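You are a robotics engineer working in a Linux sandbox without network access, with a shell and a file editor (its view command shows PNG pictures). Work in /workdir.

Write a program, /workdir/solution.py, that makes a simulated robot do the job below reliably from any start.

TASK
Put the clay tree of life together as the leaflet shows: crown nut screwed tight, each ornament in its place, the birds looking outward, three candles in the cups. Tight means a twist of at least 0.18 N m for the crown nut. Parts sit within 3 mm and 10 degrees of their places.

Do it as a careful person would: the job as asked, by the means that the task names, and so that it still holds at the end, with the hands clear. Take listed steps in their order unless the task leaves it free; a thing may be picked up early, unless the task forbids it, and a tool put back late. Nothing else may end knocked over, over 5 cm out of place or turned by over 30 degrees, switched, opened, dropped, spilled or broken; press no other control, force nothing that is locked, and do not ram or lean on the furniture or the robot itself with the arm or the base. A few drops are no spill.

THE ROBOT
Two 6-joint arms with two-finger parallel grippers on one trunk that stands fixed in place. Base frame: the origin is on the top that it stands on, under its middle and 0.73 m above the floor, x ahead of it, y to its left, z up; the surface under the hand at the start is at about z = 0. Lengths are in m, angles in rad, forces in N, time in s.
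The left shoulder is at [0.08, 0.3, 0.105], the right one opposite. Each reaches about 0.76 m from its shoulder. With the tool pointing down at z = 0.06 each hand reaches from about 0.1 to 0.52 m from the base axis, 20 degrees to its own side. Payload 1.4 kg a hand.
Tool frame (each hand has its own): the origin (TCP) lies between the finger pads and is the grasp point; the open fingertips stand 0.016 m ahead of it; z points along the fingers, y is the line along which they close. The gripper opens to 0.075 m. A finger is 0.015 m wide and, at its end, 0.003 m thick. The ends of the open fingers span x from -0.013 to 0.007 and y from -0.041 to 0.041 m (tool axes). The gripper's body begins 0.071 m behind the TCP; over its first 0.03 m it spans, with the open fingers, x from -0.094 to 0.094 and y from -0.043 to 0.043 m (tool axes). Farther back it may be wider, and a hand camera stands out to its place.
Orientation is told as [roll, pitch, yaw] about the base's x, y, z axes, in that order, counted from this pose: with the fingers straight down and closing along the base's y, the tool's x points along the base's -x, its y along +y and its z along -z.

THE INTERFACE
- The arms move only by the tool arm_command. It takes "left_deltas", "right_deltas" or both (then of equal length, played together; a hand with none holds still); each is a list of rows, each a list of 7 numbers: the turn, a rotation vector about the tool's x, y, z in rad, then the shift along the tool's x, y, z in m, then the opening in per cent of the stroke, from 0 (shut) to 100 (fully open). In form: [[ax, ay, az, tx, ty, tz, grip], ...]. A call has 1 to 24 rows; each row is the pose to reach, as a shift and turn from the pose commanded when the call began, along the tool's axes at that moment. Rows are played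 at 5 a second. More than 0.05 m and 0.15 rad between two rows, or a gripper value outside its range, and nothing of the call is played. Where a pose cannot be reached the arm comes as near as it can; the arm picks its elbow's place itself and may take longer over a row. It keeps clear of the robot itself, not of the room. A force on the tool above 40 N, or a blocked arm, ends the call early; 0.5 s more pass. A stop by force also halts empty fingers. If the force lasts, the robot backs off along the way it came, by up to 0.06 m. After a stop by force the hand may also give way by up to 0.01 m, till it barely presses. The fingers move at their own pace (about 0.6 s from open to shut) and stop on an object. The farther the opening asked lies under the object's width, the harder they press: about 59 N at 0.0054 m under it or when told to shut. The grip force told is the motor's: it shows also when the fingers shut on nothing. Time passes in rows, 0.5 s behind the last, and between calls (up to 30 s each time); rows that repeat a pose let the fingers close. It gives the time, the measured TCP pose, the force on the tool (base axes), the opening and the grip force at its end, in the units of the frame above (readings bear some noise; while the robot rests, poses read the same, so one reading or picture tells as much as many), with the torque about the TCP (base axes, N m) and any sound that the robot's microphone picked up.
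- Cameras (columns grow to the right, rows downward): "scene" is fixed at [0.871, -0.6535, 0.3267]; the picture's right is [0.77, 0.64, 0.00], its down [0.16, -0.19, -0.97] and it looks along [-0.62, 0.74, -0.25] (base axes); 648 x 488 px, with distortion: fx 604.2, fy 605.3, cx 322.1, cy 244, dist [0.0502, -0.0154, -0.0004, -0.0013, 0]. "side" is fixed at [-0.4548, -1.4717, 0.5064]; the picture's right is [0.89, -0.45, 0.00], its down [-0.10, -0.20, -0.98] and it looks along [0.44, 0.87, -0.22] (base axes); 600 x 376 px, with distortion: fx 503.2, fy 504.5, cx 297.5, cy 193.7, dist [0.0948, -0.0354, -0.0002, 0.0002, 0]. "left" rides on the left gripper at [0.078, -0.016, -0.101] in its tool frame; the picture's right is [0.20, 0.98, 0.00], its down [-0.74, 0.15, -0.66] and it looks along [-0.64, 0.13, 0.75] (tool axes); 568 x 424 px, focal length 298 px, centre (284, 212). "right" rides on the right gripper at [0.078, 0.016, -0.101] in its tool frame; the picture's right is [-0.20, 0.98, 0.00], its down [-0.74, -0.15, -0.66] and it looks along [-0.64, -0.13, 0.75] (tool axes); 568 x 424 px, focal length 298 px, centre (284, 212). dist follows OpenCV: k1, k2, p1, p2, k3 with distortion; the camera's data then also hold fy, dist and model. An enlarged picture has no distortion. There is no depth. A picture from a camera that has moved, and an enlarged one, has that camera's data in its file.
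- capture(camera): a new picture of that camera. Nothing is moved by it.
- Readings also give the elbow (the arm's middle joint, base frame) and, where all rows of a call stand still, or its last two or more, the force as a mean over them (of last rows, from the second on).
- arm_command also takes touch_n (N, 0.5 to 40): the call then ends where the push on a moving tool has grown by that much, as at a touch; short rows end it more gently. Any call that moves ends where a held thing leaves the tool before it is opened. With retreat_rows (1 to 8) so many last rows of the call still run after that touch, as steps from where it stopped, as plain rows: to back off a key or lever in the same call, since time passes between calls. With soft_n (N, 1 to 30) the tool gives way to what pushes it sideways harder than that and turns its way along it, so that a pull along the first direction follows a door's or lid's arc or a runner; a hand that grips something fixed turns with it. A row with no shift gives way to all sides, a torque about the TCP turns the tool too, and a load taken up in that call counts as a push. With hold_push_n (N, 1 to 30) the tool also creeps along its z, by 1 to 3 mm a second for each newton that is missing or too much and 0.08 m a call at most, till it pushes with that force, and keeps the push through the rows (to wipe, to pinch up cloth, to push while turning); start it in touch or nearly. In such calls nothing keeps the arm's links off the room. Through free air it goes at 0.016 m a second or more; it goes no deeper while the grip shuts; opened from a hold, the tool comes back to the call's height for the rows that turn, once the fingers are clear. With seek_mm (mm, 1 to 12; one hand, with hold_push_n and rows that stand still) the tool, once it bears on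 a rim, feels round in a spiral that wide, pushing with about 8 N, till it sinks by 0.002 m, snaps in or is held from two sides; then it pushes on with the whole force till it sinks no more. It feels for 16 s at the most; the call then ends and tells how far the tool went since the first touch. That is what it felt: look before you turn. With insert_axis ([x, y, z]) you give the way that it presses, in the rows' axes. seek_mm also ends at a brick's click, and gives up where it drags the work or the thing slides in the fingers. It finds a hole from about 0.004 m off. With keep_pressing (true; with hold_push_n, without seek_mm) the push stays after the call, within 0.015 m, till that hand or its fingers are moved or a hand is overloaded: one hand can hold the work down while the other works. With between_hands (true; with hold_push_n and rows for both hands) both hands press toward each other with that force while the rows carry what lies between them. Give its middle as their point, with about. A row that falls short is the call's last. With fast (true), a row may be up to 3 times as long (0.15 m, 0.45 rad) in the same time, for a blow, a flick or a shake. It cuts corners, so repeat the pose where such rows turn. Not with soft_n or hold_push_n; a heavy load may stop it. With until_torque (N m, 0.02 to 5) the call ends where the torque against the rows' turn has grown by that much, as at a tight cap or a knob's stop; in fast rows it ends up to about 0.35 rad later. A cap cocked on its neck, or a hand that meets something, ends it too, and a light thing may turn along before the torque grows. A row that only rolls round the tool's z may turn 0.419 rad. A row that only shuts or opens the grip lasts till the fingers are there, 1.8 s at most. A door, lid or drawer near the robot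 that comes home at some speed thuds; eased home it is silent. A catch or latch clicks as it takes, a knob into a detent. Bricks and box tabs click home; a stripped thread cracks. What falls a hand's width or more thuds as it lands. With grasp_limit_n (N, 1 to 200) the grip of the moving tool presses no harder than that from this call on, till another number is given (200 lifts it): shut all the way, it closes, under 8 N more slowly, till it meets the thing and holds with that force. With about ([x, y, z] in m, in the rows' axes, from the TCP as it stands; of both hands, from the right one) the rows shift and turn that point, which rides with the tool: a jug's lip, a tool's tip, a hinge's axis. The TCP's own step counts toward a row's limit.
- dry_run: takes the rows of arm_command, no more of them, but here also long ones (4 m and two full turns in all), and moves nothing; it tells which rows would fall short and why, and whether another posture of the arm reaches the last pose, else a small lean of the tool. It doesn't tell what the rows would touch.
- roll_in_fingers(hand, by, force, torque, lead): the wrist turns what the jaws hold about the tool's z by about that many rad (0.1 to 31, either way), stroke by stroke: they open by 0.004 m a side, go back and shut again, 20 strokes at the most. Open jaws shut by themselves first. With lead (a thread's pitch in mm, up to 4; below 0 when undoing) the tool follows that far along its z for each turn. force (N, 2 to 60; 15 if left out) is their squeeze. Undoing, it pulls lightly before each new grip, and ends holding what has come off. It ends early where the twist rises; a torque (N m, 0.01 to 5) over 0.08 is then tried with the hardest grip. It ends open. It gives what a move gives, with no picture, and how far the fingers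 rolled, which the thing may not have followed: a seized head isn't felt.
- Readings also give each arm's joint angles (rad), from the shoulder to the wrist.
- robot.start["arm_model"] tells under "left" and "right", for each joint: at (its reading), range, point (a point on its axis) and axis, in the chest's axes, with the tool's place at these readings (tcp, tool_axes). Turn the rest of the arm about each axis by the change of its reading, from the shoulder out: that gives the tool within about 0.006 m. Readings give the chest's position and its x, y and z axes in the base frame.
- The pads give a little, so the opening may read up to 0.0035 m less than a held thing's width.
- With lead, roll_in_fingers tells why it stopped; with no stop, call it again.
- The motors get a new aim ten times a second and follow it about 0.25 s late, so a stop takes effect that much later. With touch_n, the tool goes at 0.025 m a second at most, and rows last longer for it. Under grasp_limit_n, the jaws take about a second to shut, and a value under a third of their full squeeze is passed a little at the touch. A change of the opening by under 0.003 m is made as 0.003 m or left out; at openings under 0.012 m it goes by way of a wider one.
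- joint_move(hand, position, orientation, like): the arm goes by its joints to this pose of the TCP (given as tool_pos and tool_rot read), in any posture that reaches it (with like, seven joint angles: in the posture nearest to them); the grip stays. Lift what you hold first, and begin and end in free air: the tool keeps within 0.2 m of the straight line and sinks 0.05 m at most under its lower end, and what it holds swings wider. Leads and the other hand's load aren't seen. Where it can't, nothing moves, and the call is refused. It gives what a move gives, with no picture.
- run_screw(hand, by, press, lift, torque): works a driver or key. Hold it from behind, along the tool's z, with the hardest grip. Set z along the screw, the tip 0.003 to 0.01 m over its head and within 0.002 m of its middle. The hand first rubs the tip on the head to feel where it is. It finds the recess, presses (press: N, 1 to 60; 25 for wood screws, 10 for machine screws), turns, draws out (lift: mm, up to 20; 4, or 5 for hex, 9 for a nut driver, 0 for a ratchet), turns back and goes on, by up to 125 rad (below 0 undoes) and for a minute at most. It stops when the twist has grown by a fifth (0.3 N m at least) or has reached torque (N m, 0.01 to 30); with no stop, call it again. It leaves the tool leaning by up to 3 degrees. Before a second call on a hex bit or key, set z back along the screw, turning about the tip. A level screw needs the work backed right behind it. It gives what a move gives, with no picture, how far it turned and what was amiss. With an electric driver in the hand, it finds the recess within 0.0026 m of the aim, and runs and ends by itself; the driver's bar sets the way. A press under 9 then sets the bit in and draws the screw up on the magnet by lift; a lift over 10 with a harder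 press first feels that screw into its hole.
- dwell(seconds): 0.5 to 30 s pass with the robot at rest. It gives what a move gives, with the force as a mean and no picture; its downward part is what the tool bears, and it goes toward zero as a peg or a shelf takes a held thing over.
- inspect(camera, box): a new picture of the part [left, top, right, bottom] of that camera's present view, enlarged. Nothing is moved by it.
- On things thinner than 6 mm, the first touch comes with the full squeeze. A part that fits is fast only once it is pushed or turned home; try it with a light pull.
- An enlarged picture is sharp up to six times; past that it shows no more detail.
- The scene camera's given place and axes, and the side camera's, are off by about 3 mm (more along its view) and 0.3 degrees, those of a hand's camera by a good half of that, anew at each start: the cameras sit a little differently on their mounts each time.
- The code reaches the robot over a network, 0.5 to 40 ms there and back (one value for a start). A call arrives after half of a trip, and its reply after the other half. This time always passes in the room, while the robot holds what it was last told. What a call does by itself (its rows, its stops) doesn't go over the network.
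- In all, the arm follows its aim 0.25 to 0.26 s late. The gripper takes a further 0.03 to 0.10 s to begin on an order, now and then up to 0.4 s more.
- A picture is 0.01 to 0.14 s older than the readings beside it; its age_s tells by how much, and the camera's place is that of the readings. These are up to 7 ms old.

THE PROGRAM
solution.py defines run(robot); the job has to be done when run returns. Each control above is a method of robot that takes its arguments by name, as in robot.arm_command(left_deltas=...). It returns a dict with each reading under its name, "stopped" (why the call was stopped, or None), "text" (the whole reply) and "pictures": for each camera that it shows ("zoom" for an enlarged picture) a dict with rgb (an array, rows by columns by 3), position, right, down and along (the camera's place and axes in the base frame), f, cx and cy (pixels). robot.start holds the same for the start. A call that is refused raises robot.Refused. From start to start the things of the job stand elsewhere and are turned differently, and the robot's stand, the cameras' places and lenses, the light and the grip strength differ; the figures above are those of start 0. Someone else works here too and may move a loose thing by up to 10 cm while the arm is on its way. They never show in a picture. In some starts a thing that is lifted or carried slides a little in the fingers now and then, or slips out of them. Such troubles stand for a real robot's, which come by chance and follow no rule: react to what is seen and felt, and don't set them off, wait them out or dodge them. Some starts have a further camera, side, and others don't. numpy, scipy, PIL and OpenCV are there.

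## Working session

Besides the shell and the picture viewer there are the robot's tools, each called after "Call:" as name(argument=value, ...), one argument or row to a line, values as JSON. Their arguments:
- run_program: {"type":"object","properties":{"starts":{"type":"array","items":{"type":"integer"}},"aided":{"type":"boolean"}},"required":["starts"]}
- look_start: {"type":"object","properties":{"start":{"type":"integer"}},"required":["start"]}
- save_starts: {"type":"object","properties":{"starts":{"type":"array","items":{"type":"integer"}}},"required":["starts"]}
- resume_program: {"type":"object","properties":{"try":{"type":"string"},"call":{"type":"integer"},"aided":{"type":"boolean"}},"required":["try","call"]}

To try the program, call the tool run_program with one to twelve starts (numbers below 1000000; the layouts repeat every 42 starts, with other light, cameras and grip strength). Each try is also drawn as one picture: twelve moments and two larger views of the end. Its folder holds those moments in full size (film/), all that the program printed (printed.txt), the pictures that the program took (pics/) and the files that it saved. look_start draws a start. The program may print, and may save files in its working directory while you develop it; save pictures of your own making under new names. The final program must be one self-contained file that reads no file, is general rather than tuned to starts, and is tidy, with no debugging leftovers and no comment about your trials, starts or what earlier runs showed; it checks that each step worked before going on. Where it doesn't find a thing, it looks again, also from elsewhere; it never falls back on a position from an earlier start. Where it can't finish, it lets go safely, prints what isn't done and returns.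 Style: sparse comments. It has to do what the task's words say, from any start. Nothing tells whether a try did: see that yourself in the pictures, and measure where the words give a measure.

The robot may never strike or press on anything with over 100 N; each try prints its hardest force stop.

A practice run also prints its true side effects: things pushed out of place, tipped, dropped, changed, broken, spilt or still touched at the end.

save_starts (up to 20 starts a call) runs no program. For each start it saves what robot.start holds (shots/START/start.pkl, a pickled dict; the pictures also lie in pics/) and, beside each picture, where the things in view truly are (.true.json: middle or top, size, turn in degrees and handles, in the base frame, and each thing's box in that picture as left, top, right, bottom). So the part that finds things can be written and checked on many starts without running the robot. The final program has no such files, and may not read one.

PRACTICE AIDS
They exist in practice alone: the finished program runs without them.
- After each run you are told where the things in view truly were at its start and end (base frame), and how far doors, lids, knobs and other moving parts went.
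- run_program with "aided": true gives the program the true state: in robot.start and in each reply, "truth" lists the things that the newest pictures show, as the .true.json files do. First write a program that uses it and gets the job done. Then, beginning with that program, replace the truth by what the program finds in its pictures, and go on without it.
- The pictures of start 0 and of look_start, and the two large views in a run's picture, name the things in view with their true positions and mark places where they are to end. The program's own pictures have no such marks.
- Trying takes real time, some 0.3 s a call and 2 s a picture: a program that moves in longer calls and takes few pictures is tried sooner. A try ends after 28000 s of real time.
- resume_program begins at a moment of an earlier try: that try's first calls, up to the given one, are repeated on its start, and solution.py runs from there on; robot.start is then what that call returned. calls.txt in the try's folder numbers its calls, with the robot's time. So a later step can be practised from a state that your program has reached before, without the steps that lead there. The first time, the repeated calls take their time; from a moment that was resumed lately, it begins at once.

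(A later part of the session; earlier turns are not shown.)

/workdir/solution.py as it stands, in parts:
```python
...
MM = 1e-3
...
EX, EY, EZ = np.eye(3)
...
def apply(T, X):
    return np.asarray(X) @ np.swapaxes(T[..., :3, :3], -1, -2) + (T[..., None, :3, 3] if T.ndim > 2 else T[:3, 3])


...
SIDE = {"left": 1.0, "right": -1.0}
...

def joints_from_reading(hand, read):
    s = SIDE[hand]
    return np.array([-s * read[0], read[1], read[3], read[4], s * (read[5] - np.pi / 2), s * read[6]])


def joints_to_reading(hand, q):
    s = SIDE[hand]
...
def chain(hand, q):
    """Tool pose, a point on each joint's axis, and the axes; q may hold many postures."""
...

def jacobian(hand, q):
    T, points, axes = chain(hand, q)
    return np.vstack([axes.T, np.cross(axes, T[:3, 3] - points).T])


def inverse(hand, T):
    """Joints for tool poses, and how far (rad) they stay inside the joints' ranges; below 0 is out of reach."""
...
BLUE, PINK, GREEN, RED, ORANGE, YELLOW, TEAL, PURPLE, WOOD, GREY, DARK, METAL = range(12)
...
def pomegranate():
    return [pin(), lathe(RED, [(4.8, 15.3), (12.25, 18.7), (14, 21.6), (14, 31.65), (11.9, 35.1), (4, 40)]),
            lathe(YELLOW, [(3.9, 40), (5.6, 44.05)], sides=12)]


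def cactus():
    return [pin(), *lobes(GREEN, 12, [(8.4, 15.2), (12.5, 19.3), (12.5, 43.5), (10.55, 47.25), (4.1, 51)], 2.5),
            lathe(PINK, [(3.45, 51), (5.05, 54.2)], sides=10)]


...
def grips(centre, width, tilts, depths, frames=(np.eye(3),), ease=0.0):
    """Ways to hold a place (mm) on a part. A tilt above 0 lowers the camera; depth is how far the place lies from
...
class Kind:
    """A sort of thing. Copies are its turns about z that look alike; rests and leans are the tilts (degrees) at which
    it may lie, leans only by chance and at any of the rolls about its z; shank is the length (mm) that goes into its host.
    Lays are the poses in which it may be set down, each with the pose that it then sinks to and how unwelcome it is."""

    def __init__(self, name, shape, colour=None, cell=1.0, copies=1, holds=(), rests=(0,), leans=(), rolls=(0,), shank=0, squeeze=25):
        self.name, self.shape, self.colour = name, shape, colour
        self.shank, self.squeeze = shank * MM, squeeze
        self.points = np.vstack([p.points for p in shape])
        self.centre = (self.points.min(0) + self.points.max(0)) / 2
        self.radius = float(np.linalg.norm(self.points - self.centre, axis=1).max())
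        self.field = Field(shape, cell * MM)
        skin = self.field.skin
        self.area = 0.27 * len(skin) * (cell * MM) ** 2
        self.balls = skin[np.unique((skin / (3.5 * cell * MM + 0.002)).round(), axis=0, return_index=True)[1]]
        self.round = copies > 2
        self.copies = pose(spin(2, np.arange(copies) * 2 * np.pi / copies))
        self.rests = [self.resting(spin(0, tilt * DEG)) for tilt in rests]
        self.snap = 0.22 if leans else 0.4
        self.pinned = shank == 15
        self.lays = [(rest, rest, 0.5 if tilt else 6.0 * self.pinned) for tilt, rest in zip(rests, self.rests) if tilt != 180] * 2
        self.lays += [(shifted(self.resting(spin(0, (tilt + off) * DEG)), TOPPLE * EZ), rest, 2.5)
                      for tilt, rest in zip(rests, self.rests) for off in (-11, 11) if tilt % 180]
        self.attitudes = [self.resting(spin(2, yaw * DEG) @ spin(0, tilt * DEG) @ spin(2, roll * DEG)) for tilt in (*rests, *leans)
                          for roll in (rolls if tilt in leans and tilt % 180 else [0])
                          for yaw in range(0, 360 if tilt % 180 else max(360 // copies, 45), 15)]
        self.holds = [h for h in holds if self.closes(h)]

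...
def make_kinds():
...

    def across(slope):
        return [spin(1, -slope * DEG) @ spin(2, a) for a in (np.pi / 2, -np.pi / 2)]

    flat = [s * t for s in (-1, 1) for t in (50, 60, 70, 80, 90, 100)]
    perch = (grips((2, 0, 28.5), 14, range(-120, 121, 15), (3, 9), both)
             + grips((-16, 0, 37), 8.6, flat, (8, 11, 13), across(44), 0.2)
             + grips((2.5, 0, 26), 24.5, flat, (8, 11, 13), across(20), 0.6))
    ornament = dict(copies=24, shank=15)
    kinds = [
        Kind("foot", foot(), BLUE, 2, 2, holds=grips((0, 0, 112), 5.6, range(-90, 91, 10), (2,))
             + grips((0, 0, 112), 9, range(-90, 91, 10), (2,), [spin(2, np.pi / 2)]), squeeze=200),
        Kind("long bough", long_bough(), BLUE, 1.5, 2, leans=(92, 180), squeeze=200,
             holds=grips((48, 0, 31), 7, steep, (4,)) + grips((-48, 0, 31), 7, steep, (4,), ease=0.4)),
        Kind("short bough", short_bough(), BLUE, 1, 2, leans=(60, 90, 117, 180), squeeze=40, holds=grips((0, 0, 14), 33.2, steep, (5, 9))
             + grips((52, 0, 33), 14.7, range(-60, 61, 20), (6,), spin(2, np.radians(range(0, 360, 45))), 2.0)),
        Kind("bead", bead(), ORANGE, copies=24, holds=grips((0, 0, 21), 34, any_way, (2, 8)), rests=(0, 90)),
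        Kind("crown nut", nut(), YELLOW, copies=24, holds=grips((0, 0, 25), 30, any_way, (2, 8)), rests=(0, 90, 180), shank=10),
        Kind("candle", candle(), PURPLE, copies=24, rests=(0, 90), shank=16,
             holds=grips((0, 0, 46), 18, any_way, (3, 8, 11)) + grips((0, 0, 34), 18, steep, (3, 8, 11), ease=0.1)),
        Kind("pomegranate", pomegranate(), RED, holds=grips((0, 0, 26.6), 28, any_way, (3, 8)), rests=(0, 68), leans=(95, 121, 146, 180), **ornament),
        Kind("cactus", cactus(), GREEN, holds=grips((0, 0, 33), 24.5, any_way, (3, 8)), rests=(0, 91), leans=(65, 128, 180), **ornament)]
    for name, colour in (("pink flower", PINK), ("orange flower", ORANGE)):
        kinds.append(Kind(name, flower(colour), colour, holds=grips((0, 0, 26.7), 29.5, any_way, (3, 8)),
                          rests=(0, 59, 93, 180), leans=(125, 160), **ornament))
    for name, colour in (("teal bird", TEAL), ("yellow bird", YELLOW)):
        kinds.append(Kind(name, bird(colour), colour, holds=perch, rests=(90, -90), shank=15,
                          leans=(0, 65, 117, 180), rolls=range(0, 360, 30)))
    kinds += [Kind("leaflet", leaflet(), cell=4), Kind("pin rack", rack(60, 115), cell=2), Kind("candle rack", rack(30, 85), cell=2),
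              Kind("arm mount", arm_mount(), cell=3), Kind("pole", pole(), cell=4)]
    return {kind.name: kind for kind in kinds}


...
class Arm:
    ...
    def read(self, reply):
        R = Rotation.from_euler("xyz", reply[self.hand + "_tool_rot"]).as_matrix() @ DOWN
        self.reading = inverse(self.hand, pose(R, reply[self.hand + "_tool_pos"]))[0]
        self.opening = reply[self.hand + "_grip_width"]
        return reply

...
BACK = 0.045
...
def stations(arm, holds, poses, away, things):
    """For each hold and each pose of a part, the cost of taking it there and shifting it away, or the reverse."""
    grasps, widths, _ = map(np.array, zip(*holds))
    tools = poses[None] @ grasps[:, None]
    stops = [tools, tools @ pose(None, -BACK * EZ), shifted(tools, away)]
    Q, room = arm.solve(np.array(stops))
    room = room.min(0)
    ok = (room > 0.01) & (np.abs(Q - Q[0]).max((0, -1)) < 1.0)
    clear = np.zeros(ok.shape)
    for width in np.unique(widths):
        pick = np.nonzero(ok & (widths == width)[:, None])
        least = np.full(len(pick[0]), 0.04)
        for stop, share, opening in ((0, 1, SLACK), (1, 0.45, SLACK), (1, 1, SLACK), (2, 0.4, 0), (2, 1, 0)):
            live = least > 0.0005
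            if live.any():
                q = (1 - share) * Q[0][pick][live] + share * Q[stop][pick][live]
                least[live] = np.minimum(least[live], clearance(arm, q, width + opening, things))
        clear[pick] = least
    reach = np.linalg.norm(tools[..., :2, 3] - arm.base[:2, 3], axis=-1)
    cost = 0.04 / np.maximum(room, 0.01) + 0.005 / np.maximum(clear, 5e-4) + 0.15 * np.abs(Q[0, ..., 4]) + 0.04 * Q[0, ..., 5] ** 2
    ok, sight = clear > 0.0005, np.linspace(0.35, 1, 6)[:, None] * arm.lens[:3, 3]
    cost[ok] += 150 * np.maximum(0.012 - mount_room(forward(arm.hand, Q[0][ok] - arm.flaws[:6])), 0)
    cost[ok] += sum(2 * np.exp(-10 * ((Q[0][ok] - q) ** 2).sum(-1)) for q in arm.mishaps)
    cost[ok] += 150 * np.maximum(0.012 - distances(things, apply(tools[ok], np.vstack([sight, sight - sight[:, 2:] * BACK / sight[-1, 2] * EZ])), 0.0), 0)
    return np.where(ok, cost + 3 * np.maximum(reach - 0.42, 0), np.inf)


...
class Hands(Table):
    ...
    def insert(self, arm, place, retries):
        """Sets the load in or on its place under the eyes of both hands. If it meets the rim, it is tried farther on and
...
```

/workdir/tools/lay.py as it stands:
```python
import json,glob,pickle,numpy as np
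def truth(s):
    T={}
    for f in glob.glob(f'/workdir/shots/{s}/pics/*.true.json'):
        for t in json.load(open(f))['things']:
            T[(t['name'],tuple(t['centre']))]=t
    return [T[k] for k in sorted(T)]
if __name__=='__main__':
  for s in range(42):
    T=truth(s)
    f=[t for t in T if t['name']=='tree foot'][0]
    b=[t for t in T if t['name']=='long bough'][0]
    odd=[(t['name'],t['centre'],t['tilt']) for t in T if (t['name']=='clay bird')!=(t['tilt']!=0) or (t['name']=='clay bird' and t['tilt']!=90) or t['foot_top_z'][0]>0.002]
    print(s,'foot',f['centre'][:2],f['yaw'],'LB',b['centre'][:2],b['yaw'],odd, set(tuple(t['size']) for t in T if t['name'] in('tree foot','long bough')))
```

```bash
cd /workdir && cat src/i_job.py
```

```text
# ---------------------------------------------------------------- the job

Leg = namedtuple("Leg", "cost arm thing grasp width end")


def leaflet_steps(kinds):
    """The leaflet's steps (mm). The foot's -y is its front and its -x the left."""
    def step(name, kind, host, at, depth, yaw=0.0):
        steps.append(Place(name, kinds[kind], pose(spin(2, yaw), np.array(at) * MM), host, depth * MM))
        return steps[-1]

    steps = []
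    base = step("foot", "foot", None, (0, 0, 0), 0)
    sides = (("left", -1), ("right", 1))
    for kind, row, y in (("pomegranate", "front", -41), ("cactus", "back", 41)):
        for side, s in sides:
            step(f"{row} {side} {kind}", kind, base, (36 * s, y, 21.6), 15.3)
    long = step("long bough", "long bough", base, (0, 0, 50.5), 98.5)
    for kind, (side, s) in zip(("pink flower", "orange flower"), sides):
        step(kind, kind, long, (90 * s, 0, 18.5), 15.3)
    middle = step("bead", "bead", base, (0, 0, 76.3), 72.7)
    short = step("short bough", "short bough", base, (0, 0, 112.2), 36.8)
    crown = step("crown nut", "crown nut", base, (0, 0, 144), 5)
    for low, high in ((long, middle), (middle, short), (short, crown)):
        low.above, high.below = high, low
    for kind, (side, s) in zip(("teal bird", "yellow bird"), sides):
        step(kind, kind, short, (52 * s, 0, 26.5), 15, np.pi * (s < 0))
    step("top candle", "candle", crown, (0, 0, 18), 16)
    for side, s in sides:
        step(f"{side} candle", "candle", long, (135 * s, 0, 38), 16)
    return steps


class Job(Hands):
    """Chooses the acts, and takes stock after a trouble."""

    def __init__(self, robot):
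        super().__init__(robot)
        self.steps = leaflet_steps(self.kinds)
        self.named = {place.name: place for place in self.steps}
        self.kit = [place.kind for place in self.steps]
        self.surveyed = self.stand_chosen = self.tight = self.reviewed = False
        self.turns = Counter()

    def loose(self):
        return [t for t in self.things if t.host is None and t is not self.foot]

    def ghosts(self, before=None):
        """The parts that are still to come, up to a place."""
        return [Thing(p.kind, p.pose) for p in itertools.takewhile(lambda p: p is not before, self.steps) if not p.part]

    def swept(self):
        """Where the long bough may get to when the tree turns along with the nut."""
        place = self.named["long bough"]
        return [Thing(place.kind, swivelled(place.pose, -a * DEG)) for a in (15, 30, 45) if not self.tight]

    def free_spots(self, thing, count):
        """Random lays on the table, away from everything and from the tree to come."""
        kind, rng, same = thing.kind, self.rng, thing.kind.resting(thing.pose[:3, :3])
        lays, rests, laid = map(np.array, zip(*kind.lays, (same, same, 6.5)))
        pick = rng.integers(len(lays), size=20 * count)
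        at = rng.uniform([0.13, -0.5, 0], [0.48, 0.5, 0], (len(pick), 3))
        frames = pose(spin(2, rng.uniform(0, 2 * np.pi, len(pick))), at)
        spots, rests = frames @ lays[pick], frames @ rests[pick]
        ghosts = [g for g in self.ghosts() + self.swept() if thing is not self.foot]
        X = apply(spots, kind.balls[::3])
        free = (distances(self.standing(thing) + ghosts, X, 0.0) > 0.032) & (beyond(self.yard, X).max(1) < 0.01)
        free = np.flatnonzero(free)[:count]
        crowd = 0.04 - distances([t for t in self.loose() if t is not thing], at[free, None], 0.05)
        return spots[free], rests[free], laid[pick[free]] + 15 * crowd

    def route(self, thing, place, direct, batches, without=()):
        """The first leg of the cheapest way to a place: straight there, or to a spot from where it goes on better."""
        kind, things = thing.kind, self.obstacles(thing, *without)
        ways, extra = place.ways()
        later = things + self.ghosts(place)
        holds = kind.holds + (kind.spare_holds(thing.pose) if batches and thing.pose[2, 2] < 0.9 else [])
        unease = self.unease(holds)
        taking = np.min([[self.costs(arm, holds, thing.pose @ kind.copies, away, things) for arm in self.arms]
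                         for away in self.exits(thing)], 0)
        take = taking.min(2) + unease + self.whim((2, 1))
        put = np.array([(self.costs(arm, holds, ways, place.rise * EZ, later) + extra).min(1) for arm in self.arms])
        put += [[self.unwatched(arm, place.pose[:3, 3]) * bool(place.on)] for arm in self.arms]
        put[:, len(kind.holds):] = np.inf

        def at(spots, other_end):
            poses = (spots[:, None] @ kind.copies).reshape(-1, 4, 4)
            cost = np.full((*take.shape, len(poses)), np.inf)
            for arm, row, wanted in zip(self.arms, cost, np.isfinite(other_end)):
                if wanted.any():
                    row[wanted] = self.costs(arm, list(itertools.compress(holds, wanted)), poses, 0.025 * EZ, later)
            return cost.reshape(*take.shape, len(spots), len(kind.copies)).min(3)

        totals, ends = [take + put + (0 if direct else np.inf)], [place]
        hopeless = np.isinf(take.min()) or direct and np.isinf(put.min())
        for _ in range(0 if hopeless else batches):
            spots, rests, laid = self.free_spots(thing, 40)
            there, again = at(spots, take), at(rests, put)
            onward = (again + (put + unease)[..., None]).min((0, 1))
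            onward = np.minimum(onward, 9 + 2 * np.minimum(there, again).min(1).clip(0, 2).sum(0))
            totals += list(np.moveaxis(take[..., None] + there + onward + laid + 1.0, 2, 0))
            ends += [Place("free spot", kind, spot) for spot in spots]
            if np.min(totals) < 6.5:
                break
        k, a, g = np.unravel_index(np.argmin(totals), np.shape(totals))
        return Leg(totals[k][a, g], self.arms[a], thing, kind.copies[np.argmin(taking[a, g])] @ holds[g].grasp, holds[g].width, ends[k])

    def carry(self, leg):
        self.take(leg.arm, leg.thing, leg.grasp, leg.width)
        if leg.end.on is None:
            self.set_down(leg.arm, leg.end)
            return self.seek(0.06)
        for retries in range(3):
            try:
                return self.insert(leg.arm, leg.end, retries)
            except Trouble as trouble:
                if not leg.arm.load or retries == 2 or isinstance(trouble, NoWay):
                    raise
            self.withdraw(leg.arm)
            self.find_foot()
            self.look_at_load(leg.arm)

    def shut_in(self, thing, ghost):
        """Whether a part to come would touch a loose thing or keep the hands from it."""
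        def access(holds, things):
            return min(self.costs(arm, holds, thing.pose @ thing.kind.copies, 0.025 * EZ, things).min() for arm in self.arms)

        if norm(thing.centre - ghost.centre) > thing.kind.radius + ghost.kind.radius + 0.1:
            return False
        if distances([ghost], thing.balls[None], 0.0)[0] < 0.006 + 0.12 * ghost.kind.radius:
            return True
        rest = self.fixed() + [t for t in self.things if t.host or t is self.foot and t.kind is not ghost.kind]
        holds = thing.kind.holds
        if np.isinf(access(holds, rest)):
            holds = holds + thing.kind.spare_holds(thing.pose)
        cost = access(holds, rest + [ghost])
        return cost > 2.5 and cost > access(holds, rest) + 1

    def move_aside(self, things):
        """Moves the first of the things that can be moved; tells whether there was one."""
        for thing in things:
            leg = self.route(thing, next(p for p in self.steps[::-1] if p.kind is thing.kind), False, 3)
            if np.isfinite(leg.cost):
                self.carry(leg)
                return True
        return False

    def fill(self, place):
        """Makes one move toward filling a place."""
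        if not any(t.kind is place.kind for t in self.things if t.host is None):
            self.seek(0.45)
        parts, ghost = [t for t in self.things if t.kind is place.kind and t.host is None], Thing(place.kind, place.pose)
        others = [t for t in self.loose() if t not in parts]
        if not parts:
            raise Trouble(f"no {place.kind.name} is to be found")
        if self.move_aside(t for t in others if self.shut_in(t, ghost)):
            return
        if any(distances([ghost], t.balls[None], 0.0)[0] < 0.002 for t in others):
            raise NoWay("a thing that cannot be moved is in the way")
        for batches, enough in ((0, 4.5), (4, 8.0)):
            leg = min((self.route(t, place, True, batches) for t in parts), key=lambda leg: leg.cost)
            if leg.cost < enough:
                return self.carry(leg)
        near = sorted(others, key=lambda t: min(norm(t.centre - u.centre) for u in parts + [ghost]) - t.kind.radius)
        for without in [[t] for t in near[:8]] + [near[:4]]:
            if any(self.route(t, place, True, 2, without).cost < leg.cost - 2.5 for t in parts) and self.move_aside(without):
                return
        if np.isfinite(leg.cost):
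            return self.carry(leg)
        for thing in parts:
            self.forget(thing)
        self.leeway = min(self.leeway + 0.01, 0.03)
        raise NoWay(f"the {place.kind.name} cannot be reached")

    def choose_stand(self):
        """Where the foot is to stand: facing the robot, handy for both arms, with little to be cleared away."""
        grid = np.mgrid[0.18:0.42:0.012, -0.42:0.421:0.012, -120:-59:15].reshape(3, -1).T
        facing = pose(spin(2, -np.pi / 2))
        stands = np.concatenate([[self.foot.kind.like(self.foot.pose, facing)], pose(spin(2, grid[:, 2] * DEG), grid * [1, 1, 0])])
        x, y, moved = stands[:, 0, 3], stands[:, 1, 3], np.arange(len(stands)) > 0
        cost = ((x - 0.3) / 0.11) ** 4 + np.hypot(y, 0.1) / 0.08 + ((heading(stands) + np.pi / 2) / 0.7) ** 2 + moved + self.whim(len(x))
        cost += 15 * np.maximum(0.35 - cdist(stands[:, :3, 3], list(BASE.values())).min(1), 0)
        base, boughs = apply(stands, np.zeros((1, 3)) + 0.01 * EZ), apply(stands, np.outer(np.linspace(-0.14, 0.14, 9), EX) + 0.075 * EZ)
        rim = base + np.c_[disc(0, 0, 0.074, 24), np.zeros(24)]
        cost += 50 * moved * (distances(self.fixed(), rim, 0.0) < 0.012) + 50 * (distances(self.fixed(), boughs, 0.025) < 0.015)
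        cost += 40 * (0.04 - distances([t for t in self.fixed() if "rack" not in t.kind.name], boughs, 0.11)).clip(0.0)
        cost += 100 * np.maximum(beyond(self.yard, np.hstack([rim, boughs])).max(1) - 0.01, 0)
        for thing in self.loose():
            upright = thing.kind.pinned and thing.pose[2, 2] > 0.9
            local = apply(inv(stands), thing.balls[::4])
            in_way = moved & (np.linalg.norm(local[..., :2], axis=-1).min(1) < 0.095)
            for yaw, name in ((0, "long bough"), (-30, "crown nut")):
                if self.kit.index(thing.kind) > self.steps.index(self.named[name]):
                    in_way |= (np.abs(local @ spin(2, yaw * DEG))[..., :2] < [0.18, 0.045]).all(2).any(1)
            cost += (0.8 + 1.2 * upright) * in_way
        best = np.argsort(cost)[:300]
        for place in (self.named["long bough"], self.named["short bough"]):
            holds, poses = place.kind.holds, (stands[best, None] @ place.seat @ place.kind.copies).reshape(-1, 4, 4)
            put = np.min([self.costs(arm, holds, poses, place.rise * EZ, self.fixed() + [self.unseen]) for arm in self.arms], 0)
            cost[best] += 2 * (put + self.unease(holds)[:, None]).min(0).reshape(len(best), -1).min(1).clip(0, 20)
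        self.steps[0].seat, self.stand_chosen = stands[best[np.argmin(cost[best])]], True

    def stand_foot(self, place):
        if not self.stand_chosen:
            self.choose_stand()
        off = gap(self.foot.kind.like(self.foot.pose, place.pose), place.pose)
        if norm(off[3:]) > 0.015 or abs(off[2]) > 0.15:
            return self.fill(place)
        self.move(self.foot, levelled(self.foot.kind.like(self.foot.pose, place.pose), self.foot.kind.centre / 4))
        if norm(self.foot.pose[:3, 3] - self.arms[0].sightings[-1][3][:3, 3]) > 0.04:
            self.learn_both(3)
        place.part = self.foot

    def screw(self, place):
        if not self.move_aside(t for t in self.loose() if any(self.shut_in(t, ghost) for ghost in self.swept())):
            self.tighten(place)
            self.tight = True

    def straighten(self, place):
        self.turns[place] += 1
        self.face(place)

    def check(self, place, trusted=True):
        """Looks at a placed part from up to three sides. One that is not on its seat counts as loose or lost."""
        thing, tried = place.part, []
        for arm in sorted(self.arms * 2, key=lambda arm: self.rng.random())[:3]:
            self.park(self.other(arm))
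            Q, rays = self.viewpoints(arm, thing.centre, 0.18, 0.45, [thing], (10, 55))
            cost = 0.3 * np.linalg.norm((Q - arm.q) * JOINT_EFFORT, axis=1) + sum(3 * rays @ ray for ray, _ in tried)
            if len(Q) and self.visit(arm, Q[np.argmin(cost)]):
                good, fit = self.sits(self.sight([arm], place, thing, True), place)
                if good:
                    return
                tried.append((rays[np.argmin(cost)], fit))
        if tried or not trusted:
            thing.host, plain = None, [fit for _, fit in tried if fit.score > 0.55]
            if plain:
                self.move(thing, max(plain, key=lambda fit: fit.score).pose)
            else:
                self.forget(thing)
            for p in self.steps:
                if p.part and p.part.carried_by(thing):
                    p.part = None

    def review(self, _):
        """Looks the finished tree over with both hands, and more closely at what stays in doubt."""
        doubtful, middle = self.steps[1:], self.foot.centre + 0.03 * EZ
        for arm in self.arms:
            self.park(self.other(arm))
            Q, rays = self.viewpoints(arm, middle, 0.3, 0.45, self.things, (25, 55))
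            cost = 0.3 * np.linalg.norm((Q - arm.q) * JOINT_EFFORT, axis=1) + 2 * np.abs(rays @ self.foot.pose[:3, 0])
            if len(Q) and self.visit(arm, Q[np.argmin(cost)]):
                view = self.look(arm, np.vstack([p.part.points for p in self.steps]), 0.01)
                doubtful = [p for p in doubtful if not self.sits([view], p)[0]]
        for place in doubtful:
            if place.part:
                self.check(place)
        self.reviewed = self.next_task()[0] == self.review

    # ------------------------------------------------------------ after a trouble

    def withdraw(self, arm):
        """Takes an arm home, with its load if it has one, and sets its command anew."""
        if arm.load and distances(self.standing(arm.load), arm.load.balls[None], 0.0)[0] < 0.004:
            self.bear(arm, arm.load.pose, self.rise_for(arm.load))
        self.travel(arm, arm.home)
        arm.jump(arm.home)
        self.follow_up(arm, True)

    def lay_aside(self, arm):
        spots, _, laid = self.free_spots(arm.load, 300)
        poses = (spots[:, None] @ arm.load.kind.copies).reshape(-1, 4, 4)
        cost = self.holding_costs(arm, poses, 0.025).reshape(len(spots), -1).min(1) + laid
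        self.set_down(arm, Place("free spot", arm.load.kind, spots[np.argmin(cost)]))

    def seek(self, spread):
        """Looks for what is lost: first in the places where it may have dropped in, then on the table."""
        if not self.missing():
            return
        near = self.lost_at
        for place in self.steps[1:]:
            if place.way is not None and not place.part and place.on.part and place.kind in self.missing():
                place.part = Thing(place.kind, place.pose @ place.way)
                place.part.host = place.on.part
                self.things.append(place.part)
                self.check(place, False)
        self.shades = self.ghosts() if self.steps[0].part else []
        try:
            with self.wary(0.085):
                self.search(near, spread)
        finally:
            self.shades = []
        self.fence_in()

    def recover(self, place):
        """Frees the hands, then finds again the foot, the part last worked on and whatever is lost."""
        with self.wary(0.085):
            for arm in sorted(self.arms, key=lambda arm: arm.load is not None):
                self.withdraw(arm)
        self.find_foot()
        for arm in self.arms:
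            if arm.load:
                self.lay_aside(arm)
        if place.on and place.part:
            self.check(place)
        if self.surveyed:
            self.seek(0.12)
        self.stand_chosen = False

    # ------------------------------------------------------------ the course of the work

    def begin(self, _):
        for arm in self.arms:
            arm.jump(arm.home)
        self.survey()
        self.surveyed = True

    def next_task(self):
        if not self.surveyed:
            return self.begin, self.steps[0]
        for place in self.steps:
            if not place.part:
                return (self.fill if place.on else self.stand_foot), place
            if place is self.named["crown nut"] and not self.tight:
                return self.screw, place
            free_to_turn = self.turns[place] < 8 if place.above is None else self.turns[place] < 2 and not place.above.part
            if place.on and free_to_turn and abs(place.askew) > 4.5 * DEG:
                return self.straighten, place
        return self.review, self.steps[0]

    def work(self):
        """Works through the steps, trying other ways after a trouble, till all is done or it has been tried enough."""
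        acts, troubles, shaken = Counter(), Counter(), None
        while not self.reviewed and sum(troubles.values()) < 50:
            task, place = (self.recover, shaken) if shaken else self.next_task()
            acts[place] += 1
            if acts[place] > 40 or troubles[place] > 12:
                break
            self.failures = troubles[place]
            if not self.failures:
                self.leeway, self.arms[0].mishaps, self.arms[1].mishaps = 0.0, [], []
            try:
                task(place)
                shaken = None
            except (Trouble, self.robot.Refused) as trouble:
                print(f"{place.name}: {trouble}")
                troubles[place] += 1
                shaken = place

    def finish(self):
        """Lets go of what is still held, takes the hands away and tells what is not done."""
        for arm in self.arms:
            with suppress(Trouble, self.robot.Refused):
                if arm.load:
                    self.lay_aside(arm)
            with suppress(Trouble, self.robot.Refused):
                self.park(arm)
        left = [p.name for p in self.steps if not p.part or p.on and abs(p.askew) > 10 * DEG]
        left += ["tightening the crown nut"] * (not self.tight)
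        print("Not done: " + ", ".join(left) if left else "The tree of life is put together.")


def run(robot):
    job = Job(robot)
    try:
        job.work()
    finally:
        job.finish()
```

```bash
cd /workdir && python - <<'E'
import ast,re,collections
src=open('solution.py').read()
t=ast.parse(src)
names=collections.Counter(re.findall(r'[A-Za-z_]\w*',src))
for n in ast.walk(t):
    if isinstance(n,(ast.FunctionDef,ast.ClassDef)) and names[n.name]<2: print('def',n.name)
    if isinstance(n,ast.Name) and isinstance(n.ctx,ast.Store) and names[n.id]<2: print('var',n.id,n.lineno)
    if isinstance(n,ast.Attribute) and isinstance(n.ctx,ast.Store):
        loads=[m for m in ast.walk(t) if isinstance(m,ast.Attribute) and m.attr==n.attr and isinstance(m.ctx,ast.Load)]
        if not loads: print('attr',n.attr,n.lineno)
    if isinstance(n,(ast.Import,ast.ImportFrom)):
        for a in n.names:
            if names[(a.asname or a.name)]<2: print('imp',a.name)
    if isinstance(n,ast.FunctionDef):
        st={m.id for m in ast.walk(n) if isinstance(m,ast.Name) and isinstance(m.ctx,ast.Store)}|{a.arg for a in n.args.args}
        ld={m.id for m in ast.walk(n) if isinstance(m,ast.Name) and isinstance(m.ctx,ast.Load)}
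        u=st-ld-{'_','self'}
        if u: print('unused in',n.name,u)
print(max(len(l) for l in src.splitlines()), sum(len(l)>140 for l in src.splitlines()))
E
grep -n "jacobian\|joints_from_reading" tools/*.py | head; cat tools/build.py; python -m pyflakes solution.py 2>&1 | head
```

```text
def joints_from_reading
def jacobian
def run
def __call__
attr shank 820
154 2
#!/usr/bin/env python
"""build.py [script.py [state.pkl]] -> solution.py (final form without arguments)"""
import sys,glob,base64,zlib
src=''.join(open(f).read() for f in sorted(glob.glob('/workdir/src/?_*.py')))
if len(sys.argv)>1:
    src+=open('/workdir/tools/harness.py').read()
    src+='\nSTATE = %r\n'%(base64.b64encode(zlib.compress(open(sys.argv[2],'rb').read())).decode() if len(sys.argv)>2 else None)
    src+=open(sys.argv[1]).read()
compile(src,'solution.py','exec')
open('/workdir/solution.py','w').write(src); print(src.count('\n'),'lines')
python3.13: No module named pyflakes
```

```bash
cd /workdir && cat tools/harness.py; cat tools/batch.sh; ls runs/037_start86 | head -30; cat runs/037_start86/printed.txt | tail -20
```

```text
# ---- development harness
import pickle, time, base64, zlib, os, sys, traceback
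np.set_printoptions(precision=1, suppress=True, linewidth=190)
SHOTS = []; T00 = time.time(); JOB = None; DRAW = True
LOG = open('log.txt', 'w')
def log(*a): print(*a, file=LOG, flush=True)
def draw(view, items, name):
    SHOTS.append(name)
    if not DRAW: return
    im = view.rgb[:, :, ::-1].astype(np.uint8).copy()
    for k, (s, T) in enumerate(items):
        h = view.hands + [o for j, (s2, P) in enumerate(list(items)) if j != k for o in outlines(view, s2, P)]
        X, n, a, b = contour(view, s, T, h, 5)
        for p in view.pixels(X): cv2.circle(im, (int(p[0] * 16 - 8), int(p[1] * 16 - 8)), 14, (255, 255, 255), -1, cv2.LINE_AA, 4)
    cv2.imwrite(f"d{len(SHOTS):04d}_{name.replace(' ', '_')}.jpg", im, [cv2.IMWRITE_JPEG_QUALITY, 80])
class Counted:
    def __init__(s, robot): s._r = robot; s.n = 0; s.t = 0; s.pics = 0
    def __getattr__(s, k):
        f = getattr(s._r, k)
        if k in ('start', 'Refused'): return f
        def g(**kw):
            r = f(**kw); s.n += 1; s.t = r.get('time_s', s.t); s.last = r; s.pics += k in ('capture', 'inspect')
            if r.get('stopped'): log('   !! STOP', s.n, r['stopped'])
            for l in r.get('text', '').split('\n'):
                if 'out of reach' in l: log('   !! REACH', s.n, l)
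                if 'sound' in l or 'heard' in l: log('   !! SOUND', s.n, l)
            return r
        return g
def save_state(job, name):
    ix = lambda t: job.things.index(t) if t in job.things else None
    st = dict(things=[(t.kind.name, t.pose, ix(t.host)) for t in job.things], fixtures=[(t.kind.name, t.pose) for t in job.fixtures], yard=job.yard and job.yard.points,
              parts=[(ix(p.part), p.seat) for p in job.steps], flags={k: getattr(job, k) for k in ('surveyed', 'stand_chosen', 'tight', 'lost_at')},
              arms=[{k: v for k, v in a.__dict__.items() if k in ('flaws', 'aim', 'bias', 'sense', 'grip', 'told_lens', 'sightings', 'held', 'screen', 'window')} for a in job.arms],
              loads=[ix(a.load) for a in job.arms], call=job.robot.n, rng=job.rng.bit_generator.state)
    pickle.dump(st, open(f'state_{job.robot.n:04d}_{name.replace(" ", "_")}.pkl', 'wb'))
def load_state(job, st):
    job.things = [Thing(job.kinds[n], T) for n, T, h in st['things']]; job.fixtures = [Thing(job.kinds[n], T) for n, T in st['fixtures']]
    job.yard = ConvexHull(st['yard']) if st.get('yard') is not None else None; job.fence_in(); at = lambda k: None if k is None else job.things[k]
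    for t, s in zip(job.things, st['things']): t.host = at(s[2])
    for p, (k, seat) in zip(job.steps, st['parts']):
        p.part = at(k)
        if p.name in ('foot', 'crown nut'): p.seat = seat
    job.foot = job.things[0]; job.__dict__.update(st['flags']); job.rng.bit_generator.state = st['rng']
    for a, d, k in zip(job.arms, st['arms'], st['loads']): a.__dict__.update(d); a.assume(a.flaws); a.load = at(k)
    job.robot.n = st['call'] + 2
_recognise = recognise
def recognise(patches, kinds, others):
    r = _recognise(patches, kinds, others); score, kind, T = r
    name = f"rec{len(patches)} {kind.name if kind else None} {score:.2f}"
    if kind:
        draw(patches[-1].view, [(kind.shape, T)], name)
        log('     ', len(SHOTS), name, apply(T, kind.centre) * 1e3, 'tilt', round(angle(T[:3, 2], EZ) / DEG), 'low', round(apply(T, kind.points)[:, 2].min() * 1e3, 1))
    return r
_find_board = find_board
def find_board(views, masks, corners, places):
    score, T = _find_board(views, masks, corners, places); log('   board', corners[2] * 1e3, round(score, 2), T[:3, 3] * 1e3, round(heading(T) / DEG, 1))
    return score, T
_find_disc = find_disc
def find_disc(view):
    r = _find_disc(view); log('      disc', round(r[0], 2), r[1] * 1e3); return r
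_calibrate = calibrate
def calibrate(arm, foot, movable):
    r = _calibrate(arm, foot, movable); log('      calib', arm.hand, len(arm.sightings), 'worst', round(r[1], 1), r[0][:3, 3] * 1e3); return r
_fit = Table.fit
def fit(self, views, thing, belief, reaches, start=None):
    f = _fit(self, views, thing, belief, reaches, start); who = sys._getframe(1).f_code.co_name; c = thing.kind.centre
    if start is None and (who != "spot_foot" or f.score > 0.5):
        n0 = len(SHOTS) + 1
        if who != 'anchored' or f.score < 0.4:
            for v in (views[-1:] if who == 'locate' else views if who != 'follow_host' or f.score < 0.4 else []): draw(v, [(thing.kind.shape, f.pose)], f'{who} {thing.kind.name} {f.score:.2f}')
        P = thing.kind.like(f.pose, thing.pose)
        log('      ', who, thing.kind.name, len(views), round(f.score, 2), 'deg', gap(thing.pose, P)[:3] / DEG, 'mm', (apply(P, c) - thing.centre) * 1e3, f'd{n0}' if len(SHOTS) >= n0 else '', f'c{self.robot.n}')
    return f
Table.fit = fit
def traced(cls, name, before=None, after=None):
    f = getattr(cls, name)
    def g(*a, **k):
        if before: before(*a, **k)
        r = f(*a, **k)
        if after: after(r, *a, **k)
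        return r
    setattr(cls, name, g)
def stamp(job): return f'[call {job.robot.n} t {job.robot.t:.0f} real {time.time() - T00:.0f}]'
def tiltof(G): return round(angle(G[:3, 2], -EZ) / DEG)
for _n in ('begin', 'fill', 'stand_foot', 'screw', 'straighten', 'review', 'recover'):
    traced(Job, _n, lambda job, place, _n=_n: (log(_n.upper(), place.name, stamp(job)), save_state(job, _n + '_' + place.name)))
traced(Job, 'carry', lambda job, leg: log('  carry', leg.thing.kind.name, leg.thing.centre * 1e3, 'tilt', round(angle(leg.thing.pose[:3, 2], EZ) / DEG), leg.arm.hand, 'cost', round(leg.cost, 2), 'w', leg.width * 1e3, 'in part', tiltof(leg.grasp), 'on table', tiltof(leg.thing.pose @ leg.grasp), '->', leg.end.name, leg.end.pose[:3, 3] * 1e3, stamp(job)))
traced(Job, 'choose_stand', None, lambda r, job: log('  stand', job.foot.pose[:3, 3] * 1e3, round(heading(job.foot.pose) / DEG), '->', job.steps[0].seat[:3, 3] * 1e3, round(heading(job.steps[0].seat) / DEG)))
traced(Job, 'bear', None, lambda r, job, arm, goal, h, *a, **k: log('    bear', round(h * 1e3, 1), 'off', (arm.load.pose[:3, 3] - goal[:3, 3] - h * EZ) * 1e3, 'tilt', round(angle(arm.load.pose[:3, 2], goal[:3, 2]) / DEG, 1), 'F', arm.reply[arm.hand + '_ft_force'], 'w', round(arm.opening * 1e3, 1)))
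traced(Job, 'fit_load', None, lambda r, job, arm, *a: log('    !! SLID' if r > 0.007 else '    load off', round(r * 1e3, 1)) if r > 0.004 else None)
traced(Job, 'post', None, lambda r, job, arm, point, *a: log('    post', len(r), ((r[-1].tool @ r[-1].lens)[:3, 3] - point) * 1e3, 'own', ((arm.tool @ arm.lens)[:3, 3] - point) * 1e3, stamp(job)))
traced(Job, 'best_stroke', None, lambda r, job, thing, *a: log('    stroke', r[0].hand, 'w', r[2] * 1e3, 'tilt', tiltof(r[1]), 'by', round(r[3] / DEG)))
traced(Job, 'swivel', None, lambda r, job, arm, start, axis, a0, a, *_, **k: log('    swivel', round(a / DEG), 'off', gap(swivelled(start, a, axis), arm.tool)[3:] * 1e3, 'F', arm.reply[arm.hand + '_ft_force'], 'T', arm.reply[arm.hand + '_wrist_torque'], 'z', round(arm.tool[2, 3] * 1e3, 1)) if a else None)
traced(Job, 'nut_dots', None, lambda r, job, *a: log('    dots', round(abs(r), 3), round(np.angle(r) / DEG / 10, 1), 'tree', round(heading(job.foot.pose) / DEG, 1), job.foot.pose[:2, 3] * 1e3))
traced(Job, 'thread_left', None, lambda r, job, *a: log('    thread left', round(r * 1e3, 2), stamp(job)))
for _n in ('search', 'find_foot', 'learn_both', 'lay_aside', 'check', 'set_down', 'insert', 'descend'): traced(Job, _n, lambda job, *a, _n=_n: log('   ', _n, stamp(job)))
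traced(Job, 'search', None, lambda r, job, *a: log('   searched: missing', [k.name for k in job.missing()], 'unsure', [t.kind.name for t in job.things if t.glimpse], stamp(job)))
_pinch = Hands.pinch
def pinch(self, arm, width, squeeze):
    try: _pinch(self, arm, width, squeeze)
    finally: log('    pinch', round(width * 1e3, 1), '->', round(arm.opening * 1e3, 1), arm.reply[arm.hand + '_gripper_force'])
Hands.pinch = pinch
TROUBLES = []; MAXT = 8
def _tinit(self, *a):
    TROUBLES.append(type(self))
    if TROUBLES.count(Trouble) > MAXT: log('ABORT', *a); JOB.reviewed = True
    Exception.__init__(self, *a); log('  !! TROUBLE', type(self).__name__, *a, [f.name for f in traceback.extract_stack()[-7:-1] if f.name != 'g'], stamp(JOB))
Trouble.__init__ = _tinit
def setup(robot):
    global JOB
    JOB = job = Job(Counted(robot))
    if STATE: load_state(job, pickle.loads(zlib.decompress(base64.b64decode(STATE))))
    return job
def run(robot):
    job = setup(robot)
    try: job.work()
    finally:
        job.finish(); save_state(job, 'end'); print(stamp(job), 'pics', job.robot.pics)
#!/bin/bash
# batch.sh tag "starts" [seed slip shove]
cd /workdir; tag=$1; cp solution.py tmp/sol_$tag.py; sed -i 's/DRAW = True/DRAW = False/' tmp/sol_$tag.py; mkdir -p tmp/b_$tag
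for s in $2; do SRC=/workdir/tmp/sol_$tag.py timeout 900 nice python tools/offline.py $s $3 $4 $5 > tmp/b_$tag/$s.txt 2>&1; cp tmp/off$s/log.txt tmp/b_$tag/$s.log; done
touch tmp/b_$tag/done
calls.txt
d0001_spot_foot_foot_0.71.jpg
d0002_learn_foot_0.82.jpg
d0003_learn_foot_0.86.jpg
d0004_learn_foot_0.69.jpg
d0005_learn_foot_0.85.jpg
d0006_learn_foot_0.78.jpg
d0007_learn_foot_0.74.jpg
d0008_learn_foot_0.79.jpg
d0009_learn_foot_0.75.jpg
d0010_learn_foot_0.78.jpg
d0011_learn_foot_0.73.jpg
d0012_learn_foot_0.78.jpg
d0013_learn_foot_0.80.jpg
d0014_learn_foot_0.75.jpg
d0015_rec1_short_bough_0.48.jpg
d0016_rec1_candle_0.95.jpg
d0017_rec1_cactus_0.32.jpg
d0018_rec1_cactus_0.46.jpg
d0019_rec1_cactus_0.32.jpg
d0020_rec1_cactus_0.46.jpg
d0021_rec1_pomegranate_0.42.jpg
d0022_rec1_candle_0.08.jpg
d0023_rec2_candle_0.87.jpg
d0024_rec1_bead_0.74.jpg
d0025_rec1_bead_0.81.jpg
d0026_rec1_crown_nut_0.73.jpg
d0027_rec1_candle_0.95.jpg
d0028_rec1_pomegranate_0.91.jpg
d0029_rec1_candle_0.92.jpg
pink flower: the pink flower is not where it was
The tree of life is put together.
[call 1019 t 1499 real 2282] pics 420
```

```bash
cd /workdir && cp -r src tmp/src_backup_038 && grep -n "shank" tools/*.py src/*.py | cut -c1-200; python - <<'E'
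import sys
sys.path.insert(0,'tools'); from ed import sub
sub('a','''def joints_from_reading(hand, read):
    s = SIDE[hand]
    return np.array([-s * read[0], read[1], read[3], read[4], s * (read[5] - np.pi / 2), s * read[6]])


''','')
sub('a','''def jacobian(hand, q):
    T, points, axes = chain(hand, q)
    return np.vstack([axes.T, np.cross(axes, T[:3, 3] - points).T])


''','')
sub('d','''leans only by chance and at any of the rolls about its z; shank is the length (mm) that goes into its host.''','''leans only by chance and at any of the rolls about its z; a pinned one cannot stand on the table.''')
sub('d','''rolls=(0,), shank=0, squeeze=25):
        self.name, self.shape, self.colour = name, shape, colour
        self.shank, self.squeeze = shank * MM, squeeze
''','''rolls=(0,), pinned=False, squeeze=25):
        self.name, self.shape, self.colour = name, shape, colour
        self.pinned, self.squeeze = pinned, squeeze
''')
sub('d','''        self.pinned = shank == 15
''','')
sub('d','ornament = dict(copies=24, shank=15)','ornament = dict(copies=24, pinned=True)')
sub('d','rests=(0, 90, 180), shank=10),','rests=(0, 90, 180)),')
sub('d','rests=(0, 90), shank=16,','rests=(0, 90),')
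sub('d','rests=(90, -90), shank=15,','rests=(90, -90), pinned=True,')
sub('d','''        Kind("pomegranate", pomegranate(), RED, holds=grips((0, 0, 26.6), 28, any_way, (3, 8)), rests=(0, 68), leans=(95, 121, 146, 180), **ornament),
        Kind("cactus", cactus(), GREEN, holds=grips((0, 0, 33), 24.5, any_way, (3, 8)), rests=(0, 91), leans=(65, 128, 180), **ornament)]''','''        Kind("pomegranate", pomegranate(), RED, holds=grips((0, 0, 26.6), 28, any_way, (3, 8)),
             rests=(0, 68), leans=(95, 121, 146, 180), **ornament),
        Kind("cactus", cactus(), GREEN, holds=grips((0, 0, 33), 24.5, any_way, (3, 8)),
             rests=(0, 91), leans=(65, 128, 180), **ornament)]''')
sub('f','''    ok, sight = clear > 0.0005, np.linspace(0.35, 1, 6)[:, None] * arm.lens[:3, 3]
''','''    ok, sight = clear > 0.0005, np.linspace(0.35, 1, 6)[:, None] * arm.lens[:3, 3]
    sight = np.vstack([sight, sight - sight[:, 2:] * BACK / sight[-1, 2] * EZ])
''')
sub('f','apply(tools[ok], np.vstack([sight, sight - sight[:, 2:] * BACK / sight[-1, 2] * EZ]))','apply(tools[ok], sight)')
E
grep -n "shank" src/*.py; python tools/build.py; awk 'length>140' solution.py
```

```text
tools/fake.py:91:        if k.round and k.shank>0.012 and (low>0.01 or up[2]<0.999):
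src/d_world.py:81:    it may lie, leans only by chance and at any of the rolls about its z; shank is the length (mm) that goes into its host.
src/d_world.py:84:    def __init__(self, name, shape, colour=None, cell=1.0, copies=1, holds=(), rests=(0,), leans=(), rolls=(0,), shank=0, squeeze=25):
src/d_world.py:86:        self.shank, self.squeeze = shank * MM, squeeze
src/d_world.py:98:        self.pinned = shank == 15
src/d_world.py:168:    ornament = dict(copies=24, shank=15)
src/d_world.py:177:        Kind("crown nut", nut(), YELLOW, copies=24, holds=grips((0, 0, 25), 30, any_way, (2, 8)), rests=(0, 90, 180), shank=10),
src/d_world.py:178:        Kind("candle", candle(), PURPLE, copies=24, rests=(0, 90), shank=16,
src/d_world.py:186:        kinds.append(Kind(name, bird(colour), colour, holds=perch, rests=(90, -90), shank=15,
2501 lines
```

```bash
cd /workdir && sed -i "s/k.round and k.shank>0.012/k.round and (k.pinned or k.name=='candle')/" tools/fake.py && python tools/build.py tmp/empty.py && (timeout 550 tools/batch.sh t39 "5" ; tail -5 tmp/b_t39/5.txt)
```

```text
2623 lines
[call 842 t 1009 real 139] pics 377
EVENTS [('grip', 'foot', np.float64(0.2)), ('table', 'foot', np.float64(-0.003)), ('grip', 'pomegranate', np.float64(-0.1)), ('seated', 'pomegranate', [-0.2, 0.5, -1.3]), ('grip', 'pomegranate', np.float64(0.6)), ('seated', 'pomegranate', [-0.0, 0.1, -0.8]), ('grip', 'cactus', np.float64(-0.1)), ('seated', 'cactus', [0.3, -0.2, -0.8]), ('grip', 'cactus', np.float64(0.0)), ('seated', 'cactus', [0.0, 0.2, -0.7]), ('grip', 'long bough', np.float64(0.3)), ('seated', 'long bough', [-0.6, -0.5, -1.6]), ('grip', 'pink flower', np.float64(-0.3)), ('seated', 'pink flower', [-0.2, 0.3, -1.1]), ('grip', 'orange flower', np.float64(-0.7)), ('seated', 'orange flower', [-0.0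, -0.2, -1.5]), ('grip', 'bead', np.float64(-0.2)), ('seated', 'bead', [-0.1, 0.6, -0.9]), ('grip', 'short bough', np.float64(-0.4)), ('seated', 'short bough', [0.4, 0.0, -1.1]), ('grip', 'crown nut', np.float64(-0.1)), ('seated', 'crown nut', [-0.4, 0.2, -1.3]), ('grip', 'yellow bird', np.float64(-0.3)), ('table', 'yellow bird', np.float64(-0.003)), ('grip', 'teal bird', np.float64(0.1)), ('table', 'teal bird', np.float64(-0.0034)), ('grip', 'teal bird', np.float64(-0.6)), ('seated', 'teal bird', [0.3, 0.1, -1.0]), ('grip', 'yellow bird', np.float64(0.1)), ('seated', 'yellow bird', [0.1, -0.0, -0.7]), ('grip', 'candle', np.float64(-0.0)), ('seated', 'candle', [-0.1, -0.3, -1.2]), ('grip', 'candle', np.float64(-0.3)), ('seated', 'candle', [-0.3, 0.3, -1.0]), ('grip', 'candle', np.float64(-0.8)), ('seated', 'candle', [-0.4, -0.0, -1.6])]
HITS 0 []
start 5 sim 1009 calls 466 pics 380 real 137
RESULT 5 OK [] True
```

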